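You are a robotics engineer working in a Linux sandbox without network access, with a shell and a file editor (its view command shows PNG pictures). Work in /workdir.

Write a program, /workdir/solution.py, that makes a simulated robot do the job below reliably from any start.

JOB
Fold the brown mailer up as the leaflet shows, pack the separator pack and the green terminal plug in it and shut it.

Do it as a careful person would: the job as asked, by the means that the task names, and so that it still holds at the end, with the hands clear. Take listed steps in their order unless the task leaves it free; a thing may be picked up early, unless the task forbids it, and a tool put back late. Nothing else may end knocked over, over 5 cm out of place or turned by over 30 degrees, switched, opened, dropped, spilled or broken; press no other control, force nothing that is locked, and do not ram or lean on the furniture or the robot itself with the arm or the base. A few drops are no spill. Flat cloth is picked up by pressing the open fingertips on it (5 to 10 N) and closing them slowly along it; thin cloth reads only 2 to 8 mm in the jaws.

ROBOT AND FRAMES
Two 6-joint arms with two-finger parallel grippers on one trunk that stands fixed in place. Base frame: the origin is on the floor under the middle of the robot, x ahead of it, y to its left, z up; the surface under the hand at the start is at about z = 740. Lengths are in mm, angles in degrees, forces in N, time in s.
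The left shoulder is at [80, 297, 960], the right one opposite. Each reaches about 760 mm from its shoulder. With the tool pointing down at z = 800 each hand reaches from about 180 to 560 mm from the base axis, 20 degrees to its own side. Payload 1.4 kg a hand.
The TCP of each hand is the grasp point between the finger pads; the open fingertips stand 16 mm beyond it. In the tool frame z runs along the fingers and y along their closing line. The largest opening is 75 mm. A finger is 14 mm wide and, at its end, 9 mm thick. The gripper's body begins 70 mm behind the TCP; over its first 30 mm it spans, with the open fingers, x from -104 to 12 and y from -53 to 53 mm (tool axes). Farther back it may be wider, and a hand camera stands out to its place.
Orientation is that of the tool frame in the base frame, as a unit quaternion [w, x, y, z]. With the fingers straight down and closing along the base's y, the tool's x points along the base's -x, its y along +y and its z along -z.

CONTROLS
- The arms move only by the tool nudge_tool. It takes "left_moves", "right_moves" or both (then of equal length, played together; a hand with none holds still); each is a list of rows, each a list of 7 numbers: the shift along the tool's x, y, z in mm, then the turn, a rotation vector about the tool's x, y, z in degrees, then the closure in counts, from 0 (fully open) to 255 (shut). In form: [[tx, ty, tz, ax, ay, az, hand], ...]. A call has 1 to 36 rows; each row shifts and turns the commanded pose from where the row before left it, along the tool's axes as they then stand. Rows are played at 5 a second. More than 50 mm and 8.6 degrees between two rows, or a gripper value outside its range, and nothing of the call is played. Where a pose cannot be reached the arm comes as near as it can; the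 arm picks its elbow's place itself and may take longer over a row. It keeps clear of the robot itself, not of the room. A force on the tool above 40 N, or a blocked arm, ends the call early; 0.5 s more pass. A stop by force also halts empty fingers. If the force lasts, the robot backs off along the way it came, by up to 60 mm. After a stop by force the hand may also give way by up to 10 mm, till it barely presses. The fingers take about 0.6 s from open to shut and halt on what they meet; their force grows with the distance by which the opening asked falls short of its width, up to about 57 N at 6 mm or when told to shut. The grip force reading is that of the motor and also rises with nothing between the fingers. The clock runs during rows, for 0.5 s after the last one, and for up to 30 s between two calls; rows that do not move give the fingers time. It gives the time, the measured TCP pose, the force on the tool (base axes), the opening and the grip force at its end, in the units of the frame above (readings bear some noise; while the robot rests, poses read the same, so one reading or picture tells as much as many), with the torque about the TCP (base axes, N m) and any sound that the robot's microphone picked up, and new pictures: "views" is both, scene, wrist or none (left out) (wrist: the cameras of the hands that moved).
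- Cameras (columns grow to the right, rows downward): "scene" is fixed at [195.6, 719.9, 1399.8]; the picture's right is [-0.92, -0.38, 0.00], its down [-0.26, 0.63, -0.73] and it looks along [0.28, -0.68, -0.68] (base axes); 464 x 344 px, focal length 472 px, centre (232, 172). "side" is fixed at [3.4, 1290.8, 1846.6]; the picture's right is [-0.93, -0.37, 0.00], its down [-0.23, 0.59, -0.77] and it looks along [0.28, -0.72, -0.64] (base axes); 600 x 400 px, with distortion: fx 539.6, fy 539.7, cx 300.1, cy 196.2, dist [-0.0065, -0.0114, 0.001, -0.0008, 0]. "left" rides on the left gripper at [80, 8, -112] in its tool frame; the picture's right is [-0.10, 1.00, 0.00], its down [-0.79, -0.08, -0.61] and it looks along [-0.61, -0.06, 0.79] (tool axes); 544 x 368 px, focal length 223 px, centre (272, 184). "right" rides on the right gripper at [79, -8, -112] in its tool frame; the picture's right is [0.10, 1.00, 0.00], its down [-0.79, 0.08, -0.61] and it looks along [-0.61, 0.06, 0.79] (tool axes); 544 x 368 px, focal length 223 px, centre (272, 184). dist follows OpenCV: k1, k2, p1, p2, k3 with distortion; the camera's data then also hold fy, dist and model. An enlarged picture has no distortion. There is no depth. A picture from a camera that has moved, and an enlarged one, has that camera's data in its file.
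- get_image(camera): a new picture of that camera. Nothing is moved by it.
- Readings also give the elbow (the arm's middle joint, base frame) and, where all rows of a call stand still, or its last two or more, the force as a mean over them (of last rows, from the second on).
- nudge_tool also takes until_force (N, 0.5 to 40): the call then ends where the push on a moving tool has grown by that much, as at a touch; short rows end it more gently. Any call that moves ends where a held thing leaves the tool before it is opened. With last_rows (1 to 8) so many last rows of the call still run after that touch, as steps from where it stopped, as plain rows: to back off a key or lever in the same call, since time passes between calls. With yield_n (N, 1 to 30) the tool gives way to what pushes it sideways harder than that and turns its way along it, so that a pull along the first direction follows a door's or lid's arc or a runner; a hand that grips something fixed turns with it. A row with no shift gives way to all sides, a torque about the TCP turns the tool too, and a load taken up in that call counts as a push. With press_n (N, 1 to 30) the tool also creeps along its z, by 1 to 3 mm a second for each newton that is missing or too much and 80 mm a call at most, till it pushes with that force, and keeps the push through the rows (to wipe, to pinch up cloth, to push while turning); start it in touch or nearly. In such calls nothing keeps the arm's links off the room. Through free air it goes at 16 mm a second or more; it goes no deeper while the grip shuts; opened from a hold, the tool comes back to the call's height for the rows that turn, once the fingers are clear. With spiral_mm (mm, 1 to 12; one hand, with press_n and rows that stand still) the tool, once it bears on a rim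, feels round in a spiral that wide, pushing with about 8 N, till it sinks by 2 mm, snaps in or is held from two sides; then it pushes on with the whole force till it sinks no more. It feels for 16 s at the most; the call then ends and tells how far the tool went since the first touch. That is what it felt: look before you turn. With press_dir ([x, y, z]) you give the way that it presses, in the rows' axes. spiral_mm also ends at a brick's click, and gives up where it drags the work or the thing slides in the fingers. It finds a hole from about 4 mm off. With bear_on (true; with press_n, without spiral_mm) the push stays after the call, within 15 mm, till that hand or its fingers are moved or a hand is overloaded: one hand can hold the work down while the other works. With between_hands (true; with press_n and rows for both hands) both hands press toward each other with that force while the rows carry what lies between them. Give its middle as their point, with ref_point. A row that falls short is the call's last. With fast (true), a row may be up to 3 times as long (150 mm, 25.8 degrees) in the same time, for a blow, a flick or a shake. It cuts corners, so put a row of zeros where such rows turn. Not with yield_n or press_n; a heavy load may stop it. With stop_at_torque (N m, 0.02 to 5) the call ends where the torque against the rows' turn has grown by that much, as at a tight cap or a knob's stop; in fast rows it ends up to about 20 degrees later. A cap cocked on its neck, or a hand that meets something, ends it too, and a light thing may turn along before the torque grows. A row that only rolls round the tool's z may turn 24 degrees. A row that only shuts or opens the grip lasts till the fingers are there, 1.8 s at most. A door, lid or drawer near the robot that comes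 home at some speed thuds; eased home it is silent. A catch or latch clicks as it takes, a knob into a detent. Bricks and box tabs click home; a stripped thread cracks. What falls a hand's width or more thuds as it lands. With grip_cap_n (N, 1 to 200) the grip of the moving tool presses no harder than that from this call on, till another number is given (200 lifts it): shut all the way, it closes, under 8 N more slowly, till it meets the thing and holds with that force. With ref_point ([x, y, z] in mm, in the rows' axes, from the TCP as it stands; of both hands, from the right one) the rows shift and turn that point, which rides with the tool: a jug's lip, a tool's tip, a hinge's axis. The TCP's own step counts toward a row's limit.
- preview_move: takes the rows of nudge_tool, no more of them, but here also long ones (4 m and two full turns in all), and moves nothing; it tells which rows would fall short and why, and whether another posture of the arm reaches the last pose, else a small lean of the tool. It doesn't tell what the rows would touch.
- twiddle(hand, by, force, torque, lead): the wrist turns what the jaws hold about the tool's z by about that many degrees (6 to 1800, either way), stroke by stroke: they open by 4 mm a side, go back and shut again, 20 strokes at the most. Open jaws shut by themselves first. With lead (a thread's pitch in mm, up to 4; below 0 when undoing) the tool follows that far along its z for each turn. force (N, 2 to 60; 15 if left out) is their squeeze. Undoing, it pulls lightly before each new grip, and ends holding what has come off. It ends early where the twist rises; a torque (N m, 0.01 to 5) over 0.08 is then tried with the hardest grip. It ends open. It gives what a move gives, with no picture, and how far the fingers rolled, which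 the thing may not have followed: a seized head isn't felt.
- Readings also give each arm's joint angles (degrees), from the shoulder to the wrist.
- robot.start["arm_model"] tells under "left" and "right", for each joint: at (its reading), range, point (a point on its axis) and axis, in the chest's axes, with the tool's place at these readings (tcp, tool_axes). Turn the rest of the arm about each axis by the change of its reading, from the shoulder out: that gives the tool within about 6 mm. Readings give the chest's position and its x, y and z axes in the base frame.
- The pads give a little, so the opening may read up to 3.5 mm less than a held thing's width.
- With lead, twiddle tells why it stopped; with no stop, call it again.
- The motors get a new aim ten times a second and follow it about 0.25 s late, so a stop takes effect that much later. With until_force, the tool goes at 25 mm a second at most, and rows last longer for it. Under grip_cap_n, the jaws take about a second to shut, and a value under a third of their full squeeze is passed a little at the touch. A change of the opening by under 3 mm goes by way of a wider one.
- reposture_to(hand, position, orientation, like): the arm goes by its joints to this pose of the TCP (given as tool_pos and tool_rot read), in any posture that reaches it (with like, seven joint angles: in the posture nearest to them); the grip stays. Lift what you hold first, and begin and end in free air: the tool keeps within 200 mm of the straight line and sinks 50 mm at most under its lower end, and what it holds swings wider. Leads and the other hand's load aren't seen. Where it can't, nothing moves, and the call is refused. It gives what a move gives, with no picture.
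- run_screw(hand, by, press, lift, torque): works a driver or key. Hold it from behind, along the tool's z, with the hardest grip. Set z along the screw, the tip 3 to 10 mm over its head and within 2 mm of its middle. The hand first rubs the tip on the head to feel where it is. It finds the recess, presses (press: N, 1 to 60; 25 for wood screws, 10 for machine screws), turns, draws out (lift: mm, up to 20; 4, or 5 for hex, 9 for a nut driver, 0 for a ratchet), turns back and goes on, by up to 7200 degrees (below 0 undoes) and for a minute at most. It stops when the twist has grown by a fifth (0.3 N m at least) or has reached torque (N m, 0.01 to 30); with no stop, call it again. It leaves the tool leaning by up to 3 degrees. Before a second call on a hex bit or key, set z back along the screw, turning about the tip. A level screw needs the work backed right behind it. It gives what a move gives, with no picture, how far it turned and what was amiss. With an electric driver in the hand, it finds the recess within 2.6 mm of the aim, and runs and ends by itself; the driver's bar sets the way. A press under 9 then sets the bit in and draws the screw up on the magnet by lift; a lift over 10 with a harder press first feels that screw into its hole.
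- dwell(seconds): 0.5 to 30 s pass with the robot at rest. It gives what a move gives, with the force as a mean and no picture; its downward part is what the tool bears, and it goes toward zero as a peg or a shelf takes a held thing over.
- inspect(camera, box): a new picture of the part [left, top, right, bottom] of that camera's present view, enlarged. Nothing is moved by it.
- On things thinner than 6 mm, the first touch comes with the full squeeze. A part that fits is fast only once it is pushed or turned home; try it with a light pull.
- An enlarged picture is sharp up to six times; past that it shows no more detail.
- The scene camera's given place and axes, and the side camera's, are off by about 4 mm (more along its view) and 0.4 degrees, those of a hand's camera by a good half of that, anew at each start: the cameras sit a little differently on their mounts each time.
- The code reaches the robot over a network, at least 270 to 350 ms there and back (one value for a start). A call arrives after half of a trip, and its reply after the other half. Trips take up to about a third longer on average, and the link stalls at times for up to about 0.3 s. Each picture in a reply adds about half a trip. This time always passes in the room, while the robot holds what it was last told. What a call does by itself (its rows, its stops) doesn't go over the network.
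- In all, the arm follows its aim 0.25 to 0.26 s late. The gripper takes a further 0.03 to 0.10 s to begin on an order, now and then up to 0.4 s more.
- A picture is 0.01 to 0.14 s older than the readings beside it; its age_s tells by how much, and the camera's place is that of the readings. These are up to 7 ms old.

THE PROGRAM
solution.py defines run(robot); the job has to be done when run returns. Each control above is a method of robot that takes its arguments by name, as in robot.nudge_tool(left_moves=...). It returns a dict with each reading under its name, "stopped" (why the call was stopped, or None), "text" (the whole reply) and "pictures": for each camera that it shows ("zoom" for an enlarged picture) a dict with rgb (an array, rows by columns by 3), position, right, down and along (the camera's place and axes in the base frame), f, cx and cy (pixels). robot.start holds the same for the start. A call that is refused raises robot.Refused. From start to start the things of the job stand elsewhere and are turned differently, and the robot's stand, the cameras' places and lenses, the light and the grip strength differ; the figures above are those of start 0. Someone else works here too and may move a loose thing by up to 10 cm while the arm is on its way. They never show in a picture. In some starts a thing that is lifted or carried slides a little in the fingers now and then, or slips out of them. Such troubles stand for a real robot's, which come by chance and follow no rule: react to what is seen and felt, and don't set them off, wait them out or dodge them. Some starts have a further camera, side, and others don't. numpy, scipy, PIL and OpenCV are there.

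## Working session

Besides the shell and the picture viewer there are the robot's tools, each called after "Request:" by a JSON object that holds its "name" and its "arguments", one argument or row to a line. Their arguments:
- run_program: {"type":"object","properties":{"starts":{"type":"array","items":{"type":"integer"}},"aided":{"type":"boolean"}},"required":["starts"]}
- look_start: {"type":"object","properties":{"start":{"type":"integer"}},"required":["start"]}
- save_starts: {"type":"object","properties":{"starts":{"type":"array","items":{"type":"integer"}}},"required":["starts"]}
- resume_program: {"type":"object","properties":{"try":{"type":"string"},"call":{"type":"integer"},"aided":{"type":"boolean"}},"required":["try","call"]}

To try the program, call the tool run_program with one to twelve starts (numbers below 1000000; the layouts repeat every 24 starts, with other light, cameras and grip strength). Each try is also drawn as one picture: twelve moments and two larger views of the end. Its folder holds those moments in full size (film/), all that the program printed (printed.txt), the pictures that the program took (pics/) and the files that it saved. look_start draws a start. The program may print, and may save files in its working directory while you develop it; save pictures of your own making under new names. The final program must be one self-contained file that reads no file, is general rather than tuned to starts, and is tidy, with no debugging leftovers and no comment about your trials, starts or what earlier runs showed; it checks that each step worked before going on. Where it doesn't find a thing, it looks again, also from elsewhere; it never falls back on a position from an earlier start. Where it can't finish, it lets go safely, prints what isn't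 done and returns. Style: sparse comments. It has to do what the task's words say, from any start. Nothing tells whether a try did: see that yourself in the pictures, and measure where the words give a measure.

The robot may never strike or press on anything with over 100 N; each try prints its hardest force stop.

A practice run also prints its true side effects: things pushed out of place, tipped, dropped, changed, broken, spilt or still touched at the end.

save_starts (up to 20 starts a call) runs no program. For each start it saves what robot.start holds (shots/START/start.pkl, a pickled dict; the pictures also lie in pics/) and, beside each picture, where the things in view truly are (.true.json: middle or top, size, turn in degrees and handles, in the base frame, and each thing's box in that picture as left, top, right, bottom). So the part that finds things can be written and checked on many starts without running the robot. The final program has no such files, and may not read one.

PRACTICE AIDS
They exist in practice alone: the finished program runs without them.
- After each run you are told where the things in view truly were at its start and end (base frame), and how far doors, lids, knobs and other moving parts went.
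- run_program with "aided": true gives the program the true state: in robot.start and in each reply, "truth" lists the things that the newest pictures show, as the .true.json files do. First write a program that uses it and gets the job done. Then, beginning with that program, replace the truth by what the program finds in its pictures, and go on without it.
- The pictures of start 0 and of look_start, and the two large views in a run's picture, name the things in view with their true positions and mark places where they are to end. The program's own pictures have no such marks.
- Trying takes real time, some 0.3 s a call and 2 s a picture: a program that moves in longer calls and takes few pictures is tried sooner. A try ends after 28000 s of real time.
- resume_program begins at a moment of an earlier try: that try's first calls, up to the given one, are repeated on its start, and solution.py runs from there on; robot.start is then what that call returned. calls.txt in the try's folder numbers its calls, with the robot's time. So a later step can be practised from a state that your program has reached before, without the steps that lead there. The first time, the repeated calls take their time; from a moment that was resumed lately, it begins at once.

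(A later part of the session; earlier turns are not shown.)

```bash
cd /workdir && for s in 3 12 13; do echo "== $s"; tail -n 28 runs/095_start$s/log.txt | cut -c1-200; ls runs/095_start$s/pics | tail -n 30 | grep png | tr '\n' ' '; echo; done; cat steps.py | head -60
```

```text
== 3
   up ([441, -4, 741], -93, 0) bw=88 riw=54 rwt=12 w 1.2 54.0 el[ 1.5 -0.2  2. ] F[-0.1 -0.3 11.9] er[ 2.7 -0.5 -1.3] F[ 3.5 -3.3  2.9]
   over ([441, -4, 741], -93, 0) bw=88 riw=129 rwt=9 w 1.2 40.4 el[1.1 0.2 1.9] F[ 0.2 -0.8 11.8] er[-0.7 -0.8 -0.9] F[ 2.9 -3.1  4. ]
   STOP 456 stopped in row 6 (right hand): the held thing left the tool; the commanded pose is now the measured one
   STOP 457 stopped in row 2 (right hand): the held thing left the tool; the commanded pose is now the measured one
   narrow ([444, -1, 741], -93, 0) bw=88 riw=126 rwt=52 w 1.2 9.8 el[0.4 0.8 1.8] F[ 0.1  1.8 11.5] er[-2.2 -1.1  1.2] F[ 3.3 -4.4  3.7]
   SOUND 461 heard: click, click
   pressed 10 16 ([444, -1, 741], -93, 0) bw=88 w 1.2 9.7 el[0.4 0.7 1.6] F[-0.9 -0.4 12.7] er[-1.3 -2.  -1.3] F[-0.6 -1.4 -2.3]
L25 l 351 0.86 err[-0.2 -2.3] 0.1 | liw=25 bw=90 l=-2 lbe=92 fw=88 | ([444, -1, 741], -93, 0) bw=88 fw=87 liw=22 riw=94 rwt=86
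   over ([444, -1, 741], -93, 0) bw=88 fw=87 lfe=169 riw=94 rwt=86 w 0.0 5.6 el[-0.8  2.9 -0. ] F[ 1.6  3.6 -1. ] er[-0.3 -5.1 -4.7] F[-0.1  0.5 11.8]
L26 l 385 0.90 err[-0.2 -2.5] 0.1 | lfe=95 fw=88 | ([444, -1, 741], -93, 0) bw=88 fw=87 lfe=96 liw=22 riw=94 rwt=86
   up ([444, -2, 741], -93, 0) lfe=96 liw=50 lwt=12 riw=94 rwt=86 w 53.8 5.6 el[-0.2 -1.5  0.2] F[-2.7 -3.9  2.1] er[ 0.  -5.2 -4.7] F[-0.2  0.3 10.9]
   over ([444, -2, 741], -93, 0) bw=88 liw=130 lwt=9 riw=94 rwt=86 w 40.3 5.6 el[ 2.4 -3.2 -1. ] F[-2.9 -3.1  3.8] er[-0.1 -5.4 -4.7] F[-0.6  0.6 11.6]
   STOP 502 stopped in row 5 (left hand): the held thing left the tool; the commanded pose is now the measured one
   narrow ([445, -3, 741], -94, 0) bw=88 liw=126 lwt=53 riw=94 rwt=86 w 8.7 5.6 el[ 2.4 -0.3  3.3] F[-1.7 -5.1  6.1] er[ 0.8 -5.  -4.9] F[-0.9  1.1 11.5]
   SOUND 506 heard: click, click
   pressed 10 16 ([445, -3, 741], -94, 0) bw=88 riw=94 rwt=86 w 8.7 5.6 el[ 1.7 -0.8  0.1] F[ 0.8 -0.2 -2.2] er[ 0.7 -5.  -5. ] F[-0.3 -0.4 14. ]
L27 l 285 0.75 err[0.3 0.3] 0.7 | bw=88 l=-2 | ([445, -3, 741], -94, 0) bw=88 fw=87 riw=94 rwt=86
L28 lr 645 0.84 err[ 2.5 -1. ] 0.0 | bw=87 l=0 | ([405, -7, 741], -92, 0) riw=94 rwt=86
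MARK box call 529 t 766.7
   separator pack (array([-0.8, -0.4,  0. ]), np.float64(-0.5805910869903355)) ([405, -7, 741], -92, 0) fw=87 riw=94 rwt=86 w 74.8 74.9
   separator pack (array([ 1.9, -2.1,  0. ]), np.float64(-0.059593165772257824)) ([405, -7, 741], -92, 0) riw=94 rwt=86 w 74.8 74.9
   gripped 42.9 [-1.4 -1.4  5.9] ([405, -7, 741], -92, 0) riw=94 rwt=86 w 42.9 74.9
   ITEM 547 separ [388. 213. 770.  -2.] 1
L29 l 111 0.95 err[ 2.1 -0.7] 0.9 | bw=86 l=-1 | ([405, -7, 741], -92, 0) bw=88 fw=87 rwt=86
   ITEM 550 separ [384.  87. 830.  -2.] 2
   ITEM 552 separ [389. 143. 749.  -5.] 180
   DROPPED separator pack 95 92 ([405, -9, 741], -91, 0) bw=88 fw=87 rwt=86 w 0.3 74.9
TROUBLE the separator pack is nowhere to be seen ['f:4', 'pack:175', 'is_packed:157', 'locate:78'] call 609 t 862.4 ([405, -9, 741], -91, 0) riw=94 rwt=86
634_left.png 635_right.png 636_scene.png 639_left.png 640_right.png 641_scene.png 644_left.png 645_right.png 646_scene.png 649_left.png 650_right.png 651_scene.png 654_left.png 655_right.png 656_scene.png 
== 12
   ITEM 511 separ [380.  23. 751.   1.] 1
L28 l 443 0.89 err[-1.9  2.3] 1.0 | bw=84 l=2 | ([380, 2, 741], -88, 0) fw=88
   separator pack -44.0 2.0 -34.0 39.0 ([380, 2, 741], -88, 0)  w 74.9 74.8
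   green terminal plug (array([-0.1, -1.5,  0. ]), np.float64(3.165393045936339)) ([380, 2, 741], -88, 0)  w 74.9 74.8
   green terminal plug (array([1.9, 1.2, 0. ]), np.float64(-179.8253485643406)) ([380, 2, 741], -88, 0)  w 74.9 74.8
   gripped 22.9 [ 0.  -0.6  7.6] ([380, 2, 741], -88, 0)  w 74.9 22.9
   ITEM 539 green [ 385. -390.  766. -180.] 1
   ITEM 540 green [ 381. -389.  765. -179.] 0
   ITEM 545 green [ 381. -389.  749. -179.] 0
   green terminal plug 378.0 403.0 -48.0 14.0 ([380, 2, 741], -88, 0)  w 74.9 74.8
   green terminal plug (array([-0.7, -0.6,  0. ]), np.float64(-0.0842004682482859)) ([380, 2, 741], -88, 0)  w 74.9 74.8
   green terminal plug (array([ 2.2, -0.4,  0. ]), np.float64(0.170016550224624)) ([380, 2, 741], -88, 0)  w 74.9 74.8
   gripped 22.9 [-0.4  1.6  6.5] ([380, 2, 741], -88, 0)  w 74.9 22.9
   ITEM 571 green [ 364. -218.  769. -176.] 1
L29 r 128 0.98 err[-0.2  1.4] -0.3 | bw=88 l=-4 | ([380, 2, 741], -88, 0) bw=86 fw=88
   ITEM 574 green [ 360.  -88.  831. -176.] 1
   ITEM 576 green [ 371. -101.  752.  173.] 90
   DROPPED green terminal plug 90 92 ([380, 2, 741], -88, 0) bw=86 fw=88 w 74.9 0.0
   green terminal plug 86.0 119.0 -41.0 23.0 ([380, 2, 741], -88, 0) bw=86 fw=88 w 74.9 14.0
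   green terminal plug (array([ 1.4, -2.6,  0. ]), np.float64(-179.48149658520123)) ([380, 2, 741], -88, 0) bw=86 fw=88 w 74.9 74.9
   green terminal plug (array([-2.4, -1. ,  0. ]), np.float64(0.5221262904764743)) ([380, 2, 741], -88, 0) bw=86 fw=88 w 74.9 74.9
   ITEM 602 separ [388.  13. 752.  -4.] 1
   ITEM 602 green [ 373. -105.  752.  173.] 91
   gripped 23.5 [-1.5  0.5  6.5] ([393, -11, 742], -97, 1) bw=86 fw=88 riw=94 w 74.9 23.5
   ITEM 604 separ [ 350. -109.  771.    4.] 2
   ITEM 604 green [ 351. -228.  774. -179.] 90
   DOUBT (6, np.float64(0.35294117647058826), np.float32(0.0023955195)) (23, np.float64(0.45098039215686275), np.float32(0.03025918)) ([358, -132, 761], -89, 2) bw=86 fw=88 riw=94 w 74.9 23.5
TROUBLE the mailer does not look as it should ['f:4', 'pack:174', 'shift:145', 'put_in:4', 'put_in:132', 'look:76', 'look:47'] call 608 t 850.9 ([358, -132, 761], -89, 2) bw=86 fw=88 riw=94
565_left.png 572_right.png 576_right.png 599_right.png 604_right.png 607_right.png 620_right.png 627_scene.png 631_right.png 636_right.png 639_right.png 653_right.png 654_left.png 655_right.png 656_scene.png 
== 13
   separator pack (array([ 3.2, -0.7,  0. ]), np.float64(5.029240847371245)) ([410, -15, 741], -92, 0) bw=86 fw=87 w 74.8 74.6
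   separator pack (array([ 4.1, -1.3,  0. ]), np.float64(0.011814070471331145)) ([410, -15, 741], -92, 0) bw=86 fw=87 w 74.8 74.6
   gripped 42.7 [-0.7 -0.8  6.8] ([410, -15, 741], -92, 0) bw=86 fw=87 w 42.7 74.6
   ITEM 505 separ [382. 209. 770. 178.] 1
L27 l 120 0.97 err[1.6 1.8] 0.1 | bw=89 l=-5 | ([410, -15, 741], -92, 0) bw=86 fw=87 lwt=86
   ITEM 508 separ [409.   3. 828. 177.] 1
   ITEM 512 separ [406.   7. 760. 177.] 1
   ITEM 516 separ [408.   5. 751. 177.] 1
L28 l 404 0.82 err[-0.6  1.6] 0.3 | bw=84 l=1 | ([410, -15, 741], -92, 0) fw=87 lwt=86 rwt=86
   separator pack -43.0 3.0 -41.0 32.0 ([410, -15, 741], -92, 0) lwt=86 rwt=86 w 74.8 74.6
   green terminal plug (array([-1.1, -0.8,  0. ]), np.float64(-0.19691162719146027)) ([410, -15, 741], -92, 0) lwt=86 rwt=86 w 74.8 74.6
   green terminal plug (array([2.4, 0.3, 0. ]), np.float64(0.14385397147993292)) ([410, -15, 741], -92, 0) lwt=86 rwt=86 w 74.8 74.6
   gripped 23.1 [-1.5  1.6  5.8] ([410, -15, 741], -92, 0) lwt=86 rwt=86 w 74.8 23.1
   ITEM 546 green [ 378. -239.  771.   -3.] 1
L29 r 112 0.96 err[-2.6 -3.4] 1.0 | bw=87 l=-3 | ([410, -15, 741], -92, 0) bw=86 fw=87 lwt=86 rwt=86
   ITEM 549 green [385. -85. 832.  -2.] 1
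   ITEM 551 green [387. -67. 751.  -9.] 180
   DROPPED green terminal plug 72 92 ([410, -15, 741], -92, 0) bw=86 fw=87 lwt=86 rwt=86 w 74.8 0.0
   green terminal plug 47.0 88.0 -53.0 12.0 ([410, -15, 741], -92, 0) lwt=86 rwt=86 w 74.8 75.1
   green terminal plug None ([410, -15, 741], -92, 0) bw=86 fw=87 lwt=86 rwt=86 w 74.8 75.1
   green terminal plug None ([410, -15, 741], -92, 0) bw=86 fw=87 lwt=86 rwt=86 w 74.8 75.1
   green terminal plug None ([410, -15, 741], -92, 0) bw=86 fw=87 lwt=86 rwt=86 w 74.8 75.1
   green terminal plug None ([410, -15, 741], -92, 0) bw=86 fw=87 lwt=86 rwt=86 w 74.8 75.1
   green terminal plug None ([410, -15, 741], -92, 0) bw=86 fw=87 lwt=86 rwt=86 w 74.8 75.1
   green terminal plug None ([410, -15, 741], -92, 0) bw=86 fw=87 lwt=86 rwt=86 w 74.8 75.1
   green terminal plug None ([410, -15, 741], -92, 0) bw=86 fw=87 lwt=86 rwt=86 w 74.8 75.1
   green terminal plug None ([410, -15, 741], -92, 0) bw=86 fw=87 lwt=86 rwt=86 w 74.8 75.1
TROUBLE the green terminal plug could not be picked up ['f:4', 'pack:174', 'shift:143', 'pick:109'] call 708 t 954.0 ([410, -15, 741], -92, 0) bw=86 fw=87 lwt=86 rwt=86
725_scene.png 728_left.png 729_right.png 730_scene.png 735_right.png 738_left.png 739_right.png 740_scene.png 743_left.png 744_right.png 745_scene.png 748_left.png 749_right.png 750_scene.png 755_right.png 
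def staged(i,name):
    def f(J):
        J.cam='scene' if i>=5 and name!='pack' else None
        STAGES[i][0](J) if name!='survey' else J.survey()
        if name=='survey': J.M=Map(J.box,J.robot.start); print('SURVEY',J.box.origin-J.M.T.origin)
        J.mark(name)
    f.__name__=name; return f
NAMES='survey clear slid pried ears back box pack wings tuck shut'.split()
ALL=[staged(i,n) for i,n in enumerate(NAMES)]
def after(name): return ALL[NAMES.index(name)+1:]
```

```bash
cd /workdir && cat src/c_vision.py | sed -n 1,90p; ls tools
```

```text
# ---------------------------------------------------------------- seeing

class View:
    """A picture, the pose of its camera, and its colours measured against the table's."""

    def __init__(self, picture, arm=None):
        self.f, self.centre = picture["f"], np.array([picture["cx"], picture["cy"]]) - 0.5
        self.camera = Frame(picture["position"], np.array([picture[k] for k in ("right", "down", "along")]).T)
        self.size = np.array(picture["rgb"].shape[1::-1])
        r, g, b = np.log(cv2.GaussianBlur(picture["rgb"].astype(np.float32), (0, 0), 0.7) + 10).transpose(2, 0, 1)
        light, warm, green = (r + g + b) / 3, r - b, g - (r + b) / 2
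        bright = light > np.percentile(light, 70)
        table = bright & (warm <= np.percentile(warm[bright], 40))
        self.light, self.warm, self.green = (c - np.median(c[table]) for c in (light, warm, green))
        self.card = (self.warm > 0.27) & (self.green < 0.12 + 0.15 * self.warm)
        self.bare = (np.abs(self.warm) < 0.2) & (self.light > -0.7)
        if arm:
            p, R = arm.measured
            self.hand, self.q, self.terms = arm.name, arm.q, error_terms(arm.name, arm.q)
            self.mount = Frame((self.camera.origin - p) @ R, R.T @ self.camera.R)
            self.camera = self.placed(arm.errors, arm.camera_error)
        self.nominal = self.camera

    def placed(self, errors, camera_error):
        p, R = forward(self.hand, self.q + (errors * self.terms).sum(0))[:2]
        return Frame(p + R @ (self.mount.origin + camera_error[:3]), R @ rot(camera_error[3:]) @ self.mount.R)

    def project(self, points, camera=None):
        d = (camera or self.camera).local(points)
        return d[..., :2] / np.maximum(d[..., 2:], 1) * self.f + self.centre

    def rays(self, pixels):
        return np.c_[(pixels - self.centre) / self.f, np.ones(len(pixels))] @ self.camera.R.T

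    def shows(self, pixels):
        return ((pixels >= 2) & (pixels < self.size - 3)).all(-1)

    def sample(self, image, pixels):
        return map_coordinates(image.astype(np.float32), [pixels[..., 1], pixels[..., 0]], order=1, mode="nearest")


def edge_samples():
    """Points along the panels' edges and along the slots and slits: owner, place, tangent, whether in a slit."""
    samples, names = [], list(PANELS)
    for i, panel in enumerate(PANELS.values()):
        corners = np.array([(x, y, 0) for x, y in panel.outline])
        for a, b in zip(corners, np.roll(corners, -1, 0)):
            length = np.linalg.norm(b - a)
            for t in np.linspace(0, 1, int(length / 4) + 2)[1:-1] if length > 7 else ():
                p = a + (b - a) * t
                if abs(p[0]) < 208 or not 15 < abs(p[1]) < 41:
                    samples.append((i, p, (b - a) / length, False))
    for hand, s in SIDE.items():
        for end, k in (("front", -1), ("back", 1)):
            samples += [(0, (s * 81.2, k * y, 0), (0, 1, 0), True) for y in range(21, 37, 3)]
            samples += [(names.index(f"{hand} {end} ear"), (s * x, k * 54.7, 0), (1, 0, 0), True) for x in range(90, 128, 4)]
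    return map(np.array, zip(*samples))


def panel_masks():
    masks = np.zeros((len(PANELS), 600, 600), np.uint8)
    for mask, panel in zip(masks, PANELS.values()):
        cv2.fillPoly(mask, [np.round((np.array(panel.outline) + 300) * 16).astype(np.int32)], 1, shift=4)
    return masks.astype(bool)


def face_samples():
    owner, y, x = np.nonzero([cv2.erode(mask.astype(np.uint8), np.ones((7, 7)))[5::10, 5::10] for mask in MASKS])
    return owner, np.c_[10 * x - 295, 10 * y - 295, 0 * x]


MASKS = panel_masks()
EDGE_OWNER, EDGE_POINTS, EDGE_TANGENTS, EDGE_SLIT = edge_samples()
FACE_OWNER, FACE_POINTS = face_samples()
INNER, OUTLINE, SLIT = range(3)


class Shape:
    """The mailer at a pose with its hinges at given angles."""

    def __init__(self, frame, angles):
        frames = unfold(frame, angles)
        self.origins, self.axes = (np.array([getattr(frames[n], k) for n in PANELS]) for k in ("origin", "R"))
        self.points = self.origins[EDGE_OWNER] + np.einsum("nij,nj->ni", self.axes[EDGE_OWNER], EDGE_POINTS)

    def faces(self):
        return self.origins[FACE_OWNER] + np.einsum("nij,nj->ni", self.axes[FACE_OWNER], FACE_POINTS)

    def hit(self, view, pixels):
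armchk.py
bar.py
build.py
calib0.py
calib1.py
clear.py
dry.py
gaps.py
geo.py
last.sh
lay.py
lg.sh
marg.py
margins.py
mont.py
opt.py
ov.py
quick.py
reach.py
rolls.py
seqs.py
sheet.py
side_test.py
sq.py
stages.py
stiff.py
top.py
unused.py
```

```bash
cd /workdir && cat tools/mont.py | head -30; ls runs/095_start13/pics | grep png | tail -n 62 | head -n 24 | tr '\n' ' '; echo; ls runs/095_start3/pics | grep png | tail -n 36 | head -n 12 | tr '\n' ' '; echo; ls runs/095_start12/pics | grep png | tail -n 12 | tr '\n' ' '; for s in 0 1 4 6 8 14; do echo "== $s"; grep -A14 -m1 DROPPED runs/095_start$s/log.txt | cut -c1-110; done
```

```text
import sys,glob,numpy as np,cv2
from PIL import Image
# mont.py out cols scale files...
out,cols,sc=sys.argv[1],int(sys.argv[2]),float(sys.argv[3]); fs=sys.argv[4:]
W,H=int(464*sc),int(344*sc); ims=[]
for f in fs:
    im=np.array(Image.open(f).convert('RGB').resize((W,H),Image.LANCZOS))
    cv2.putText(im,f.split('/')[-1][:-4],(4,14),0,0.5,(255,0,0),1); ims.append(im)
while len(ims)%cols: ims.append(ims[0]*0)
Image.fromarray(np.vstack([np.hstack(ims[i:i+cols]) for i in range(0,len(ims),cols)])).save(out)
630_scene.png 633_left.png 634_right.png 635_scene.png 638_left.png 639_right.png 640_scene.png 645_right.png 648_left.png 649_right.png 650_scene.png 653_left.png 654_right.png 655_scene.png 658_left.png 659_right.png 660_scene.png 665_right.png 668_left.png 669_right.png 670_scene.png 673_left.png 674_right.png 675_scene.png 
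575_right.png 580_left.png 583_left.png 595_left.png 602_scene.png 606_left.png 609_left.png 610_right.png 611_scene.png 614_left.png 615_right.png 616_scene.png 
599_right.png 604_right.png 607_right.png 620_right.png 627_scene.png 631_right.png 636_right.png 639_right.png 653_right.png 654_left.png 655_right.png 656_scene.png == 0
   DROPPED separator pack 195 60 ([398, -16, 741], -90, 0) bw=87 fw=87 w 0.0 74.7
   separator pack -218.0 -174.0 -63.0 10.0 ([398, -16, 741], -90, 0) fw=87 w 13.9 74.7
   separator pack (array([1.1, 0.8, 0. ]), np.float64(0.39902137968288987)) ([398, -16, 741], -90, 0) bw=87 fw
   separator pack (array([ 5.6, -1.4,  0. ]), np.float64(-0.5672354363642464)) ([398, -16, 741], -90, 0) bw=87
   ITEM 582 separ [377. 183. 749.   0.] 0
   gripped 43.0 [0.3 1.5 6.7] ([398, -16, 741], -90, 0) bw=87 fw=87 w 43.0 74.7
   ITEM 584 separ [370. 206. 771.   0.] 1
L27 l 98 0.76 err[-1.6  5.2] 0.7 | bw=83 l=6 | ([398, -16, 741], -90, 0) bw=87 fw=87
   ITEM 587 separ [403.   7. 826.   0.] 0
   ITEM 591 separ [400.  10. 766.   0.] 1
   ITEM 595 separ [400.   9. 751.   0.] 1
L28 l 422 0.85 err[-0.1  1.6] 1.7 | bw=85 l=1 | ([399, -16, 741], -90, 0) fw=87
   separator pack -47.0 -1.0 -33.0 40.0 ([399, -16, 741], -90, 0)  w 75.1 74.7
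   green terminal plug (array([-0.6, -0.6,  0. ]), np.float64(-0.08673801721338484)) ([399, -16, 741], -90, 0)
   green terminal plug (array([0.5, 0.8, 0. ]), np.float64(0.4578176003026418)) ([399, -16, 741], -90, 0)  w 7
== 1
   DROPPED separator pack 130 92 ([392, 15, 741], -88, 0) bw=87 fw=87 lwt=86 w 0.0 74.3
   separator pack -153.0 -108.0 -60.0 13.0 ([392, 15, 741], -88, 0) bw=87 fw=87 lwt=86 w 13.9 74.3
   separator pack (array([-0.2,  1.7,  0. ]), np.float64(0.7328365024315716)) ([392, 15, 741], -88, 0) bw=87 f
   separator pack (array([ 1.9, -0.8,  0. ]), np.float64(-0.16707982290109852)) ([400, 7, 741], -87, 0) bw=87 
   gripped 42.9 [-1.8  0.   6.7] ([436, -12, 741], -82, 0) bw=87 fw=87 lwt=86 rwt=86 w 42.9 74.3
   ITEM 520 separ [ 359.  233.  773. -179.] 0
L28 l 108 0.77 err[ 0.4 -1.4] -1.6 | bw=88 l=-1 | ([436, -12, 741], -82, 0) fw=87 lwt=86 rwt=86
   ITEM 523 separ [ 433.    7.  827. -179.] 0
   ITEM 527 separ [ 431.   11.  767. -179.] 1
   ITEM 531 separ [ 430.    8.  751. -179.] 0
L29 l 418 0.84 err[-0.8  2.6] 0.3 | bw=86 l=2 | ([436, -12, 741], -82, 0) fw=87 lwt=86 rwt=86
   separator pack -48.0 5.0 -41.0 36.0 ([436, -12, 741], -82, 0) lwt=86 rwt=86 w 74.9 74.3
   green terminal plug (array([-4.4,  0.6,  0. ]), np.float64(-2.888733331802391)) ([436, -12, 741], -82, 0) f
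   green terminal plug (array([-0.9,  0.1,  0. ]), np.float64(0.016098141630980337)) ([436, -12, 741], -82, 0)
   gripped 22.8 [-1.3 -2.2 10.7] ([436, -12, 741], -82, 0) fw=87 lwt=86 rwt=86 w 74.9 22.8
== 4
   DROPPED separator pack 70 92 ([404, -8, 741], -91, 0) bw=86 fw=87 riw=94 rwt=86 w 0.1 74.9
   separator pack -83.0 -13.0 -60.0 24.0 ([404, -8, 741], -91, 0) riw=94 rwt=86 w 74.6 74.9
   green terminal plug (array([-0.3, -0.4,  0. ]), np.float64(0.02009031139100848)) ([404, -8, 741], -91, 0) r
   green terminal plug (array([2.8, 0.1, 0. ]), np.float64(-0.18150754137814665)) ([404, -8, 741], -91, 0) riw
   gripped 23.2 [-1.6  1.8  5.3] ([404, -8, 741], -91, 0) riw=94 rwt=86 w 74.6 23.2
   ITEM 536 green [ 375. -231.  773.   -1.] 1
L27 r 106 0.89 err[-0.3  1.7] -0.7 | bw=86 l=2 | ([404, -8, 741], -91, 0) bw=86 fw=87 riw=94 rwt=86
   ITEM 539 green [403. -35. 828.  -1.] 1
   ITEM 543 green [400. -38. 768.  -1.] 2
   ITEM 547 green [402. -37. 751.  -1.] 1
L28 r 384 0.80 err[2.3 3.5] -0.4 | bw=85 l=1 | ([404, -8, 741], -91, 0) bw=86 fw=87 riw=94 rwt=86
   green terminal plug 15.0 39.0 -28.0 34.0 ([404, -8, 741], -91, 0) riw=94 rwt=86 w 74.6 74.7
MARK pack call 557 t 819.1
L29 lr 542 0.76 err[ 0.9 -0.7] 0.4 | bw=85 l=1 tf=-0 | ([404, -8, 741], -91, 0) bw=86 riw=94 rwt=86
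   clamped ([404, -8, 741], -91, 0) bw=86 fw=87 riw=94 rwt=86 w 74.6 1.3 er[ 1.6  0.5 -0.6] F[-0.2 -1.3  6.1]
== 6
   DROPPED separator pack 35 90 ([386, 5, 741], -89, 0) bw=87 fw=87 rwt=86 w 0.1 74.6
   separator pack -45.0 39.0 -61.0 10.0 ([386, 5, 741], -89, 0) riw=94 rwt=86 w 75.2 74.6
   green terminal plug (array([-0.3,  0. ,  0. ]), np.float64(-0.03136178961057894)) ([386, 5, 741], -89, 0) r
   green terminal plug (array([1.5, 0.6, 0. ]), np.float64(0.1949481076636671)) ([386, 5, 741], -89, 0) riw=94
   gripped 23.2 [0.7 1.3 7.5] ([386, 5, 741], -89, 0) riw=94 rwt=86 w 75.2 23.2
   ITEM 598 green [ 364. -220.  773. -177.] 1
L30 r 123 0.95 err[0.1 3.6] -0.8 | bw=90 l=-5 | ([386, 5, 741], -89, 0) bw=87 fw=87 riw=94 rwt=86
   ITEM 601 green [ 386.  -23.  821. -177.] 1
   ITEM 605 green [ 384.  -27.  763. -177.] 1
   ITEM 609 green [ 387.  -23.  751. -177.] 0
   ITEM 611 separ [370.  49. 751.   0.] 0
L31 r 414 0.84 err[3.7 3.8] -1.0 | bw=87 l=-1 | ([386, 5, 741], -89, 0) bw=87 fw=87 riw=94 rwt=86
   green terminal plug 13.0 39.0 -26.0 35.0 ([386, 5, 741], -89, 0) riw=94 rwt=86 w 75.2 74.9
MARK pack call 619 t 905.5
L32 lr 631 0.87 err[ 1.1 -0.4] -0.3 | bw=87 l=-1 tf=-1 | ([386, 5, 741], -89, 0) bw=87 riw=94 rwt=86
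== 8
   DROPPED green terminal plug 195 60 ([392, 4, 741], -87, 0) bw=87 fw=87 riw=95 rwt=85 w 74.9 0.1
   green terminal plug 185.0 211.0 -51.0 11.0 ([392, 4, 741], -87, 0) bw=87 fw=87 riw=95 rwt=85 w 74.9 13.9
   green terminal plug (array([ 0.9, -1.2,  0. ]), np.float64(-0.294692717389576)) ([392, 4, 741], -87, 0) bw=
   green terminal plug (array([4.4, 1. , 0. ]), np.float64(0.2841949672428662)) ([392, 4, 741], -87, 0) bw=87 
   gripped 23.1 [-0.8 -0.   6.5] ([392, 4, 741], -87, 0) bw=87 fw=87 riw=95 rwt=85 w 74.9 23.1
   ITEM 641 green [ 371. -215.  771. -178.] 1
L32 r 111 0.91 err[1.8 3.7] -1.8 | bw=91 l=-6 | ([392, 4, 741], -87, 0) bw=87 fw=87 riw=95 rwt=85
   ITEM 644 green [ 393.  -22.  827. -177.] 1
   ITEM 645 green [ 393.  -25.  826. -177.] 1
   ITEM 648 green [ 391.  -29.  766. -178.] 1
   ITEM 649 green [ 394.  -26.  769. -178.] 1
   ITEM 651 green [ 393.  -27.  751. -177.] 1
L33 r 362 0.75 err[1.9 2.4] -1.3 | bw=86 l=0 | ([392, 5, 741], -87, 0) bw=87 fw=87 riw=95 rwt=85
   green terminal plug 17.0 41.0 -27.0 34.0 ([392, 5, 741], -87, 0) riw=95 rwt=85 w 74.9 74.8
MARK pack call 661 t 902.9
== 14
   DROPPED green terminal plug 45 90 ([394, -2, 741], -90, 0) bw=87 fw=87 w 74.9 0.0
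   green terminal plug 23.0 53.0 -43.0 20.0 ([394, -2, 741], -90, 0)  w 74.9 74.6
MARK pack call 645 t 922.2
L32 lr 493 0.73 err[ 0.6 -1.3] -0.3 | bw=87 l=-2 tf=1 | ([394, -2, 741], -90, 0) bw=87
   clamped ([394, -2, 741], -90, 0) bw=87 fw=87 w 74.9 0.9 er[ 0.6  0.4 -4. ] F[-0.1 -0.8  2.6]
   over ([393, -4, 743], -92, 2) bw=87 llw=160 w 0.1 0.9 el[-1.2 -3.1 -1.3] F[-3.5 -4.6  0.1] er[ 2.7  1.5 -4.
L33 l 313 0.72 err[ 1.6 -1.2] -0.0 | llw=93 l=-6 | ([394, -4, 741], -91, 0) bw=86 fw=87 llw=95 l=-2
L34 lr 646 0.81 err[-1.8 -2.1] -0.6 | bw=86 l=-1 tf=0 | ([394, -4, 741], -91, 0) bw=86 llw=95
   clamped ([392, -4, 741], -91, 0) bw=86 fw=87 llw=95 l=-2 w 1.2 75.3 el[-1.3 -0.5 -3.5] F[-1.1  0.2  3.2]
   ITEM 702 separ [388.  19. 755.  -1.] 4
   ITEM 702 green [373. -47. 756.   0.] 4
   over ([393, -3, 744], -89, 4) bw=86 llw=95 rlw=166 w 1.7 0.0 el[-4.4  3.7 -4. ] F[-1.2  0.8  2. ] er[-0.2 -
   ITEM 709 separ [390.  20. 752.  -1.] 1
   ITEM 709 green [374. -46. 753.   0.] 1
L35 r 390 0.84 err[-1.  -3.8] -0.2 | rlw=98 l=-2 | ([394, -2, 741], -90, 0) bw=86 fw=87 llw=95 l=-2 rlw=99
```

```bash
cd /workdir && python3 tools/mont.py view/a.png 3 1.2 runs/095_start3/pics/602_scene.png runs/095_start3/pics/606_left.png runs/095_start3/pics/614_left.png runs/095_start12/pics/627_scene.png runs/095_start12/pics/631_right.png runs/095_start12/pics/639_right.png runs/095_start13/pics/630_scene.png runs/095_start13/pics/639_right.png runs/095_start13/pics/645_right.png
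```

```text
(no output)
```

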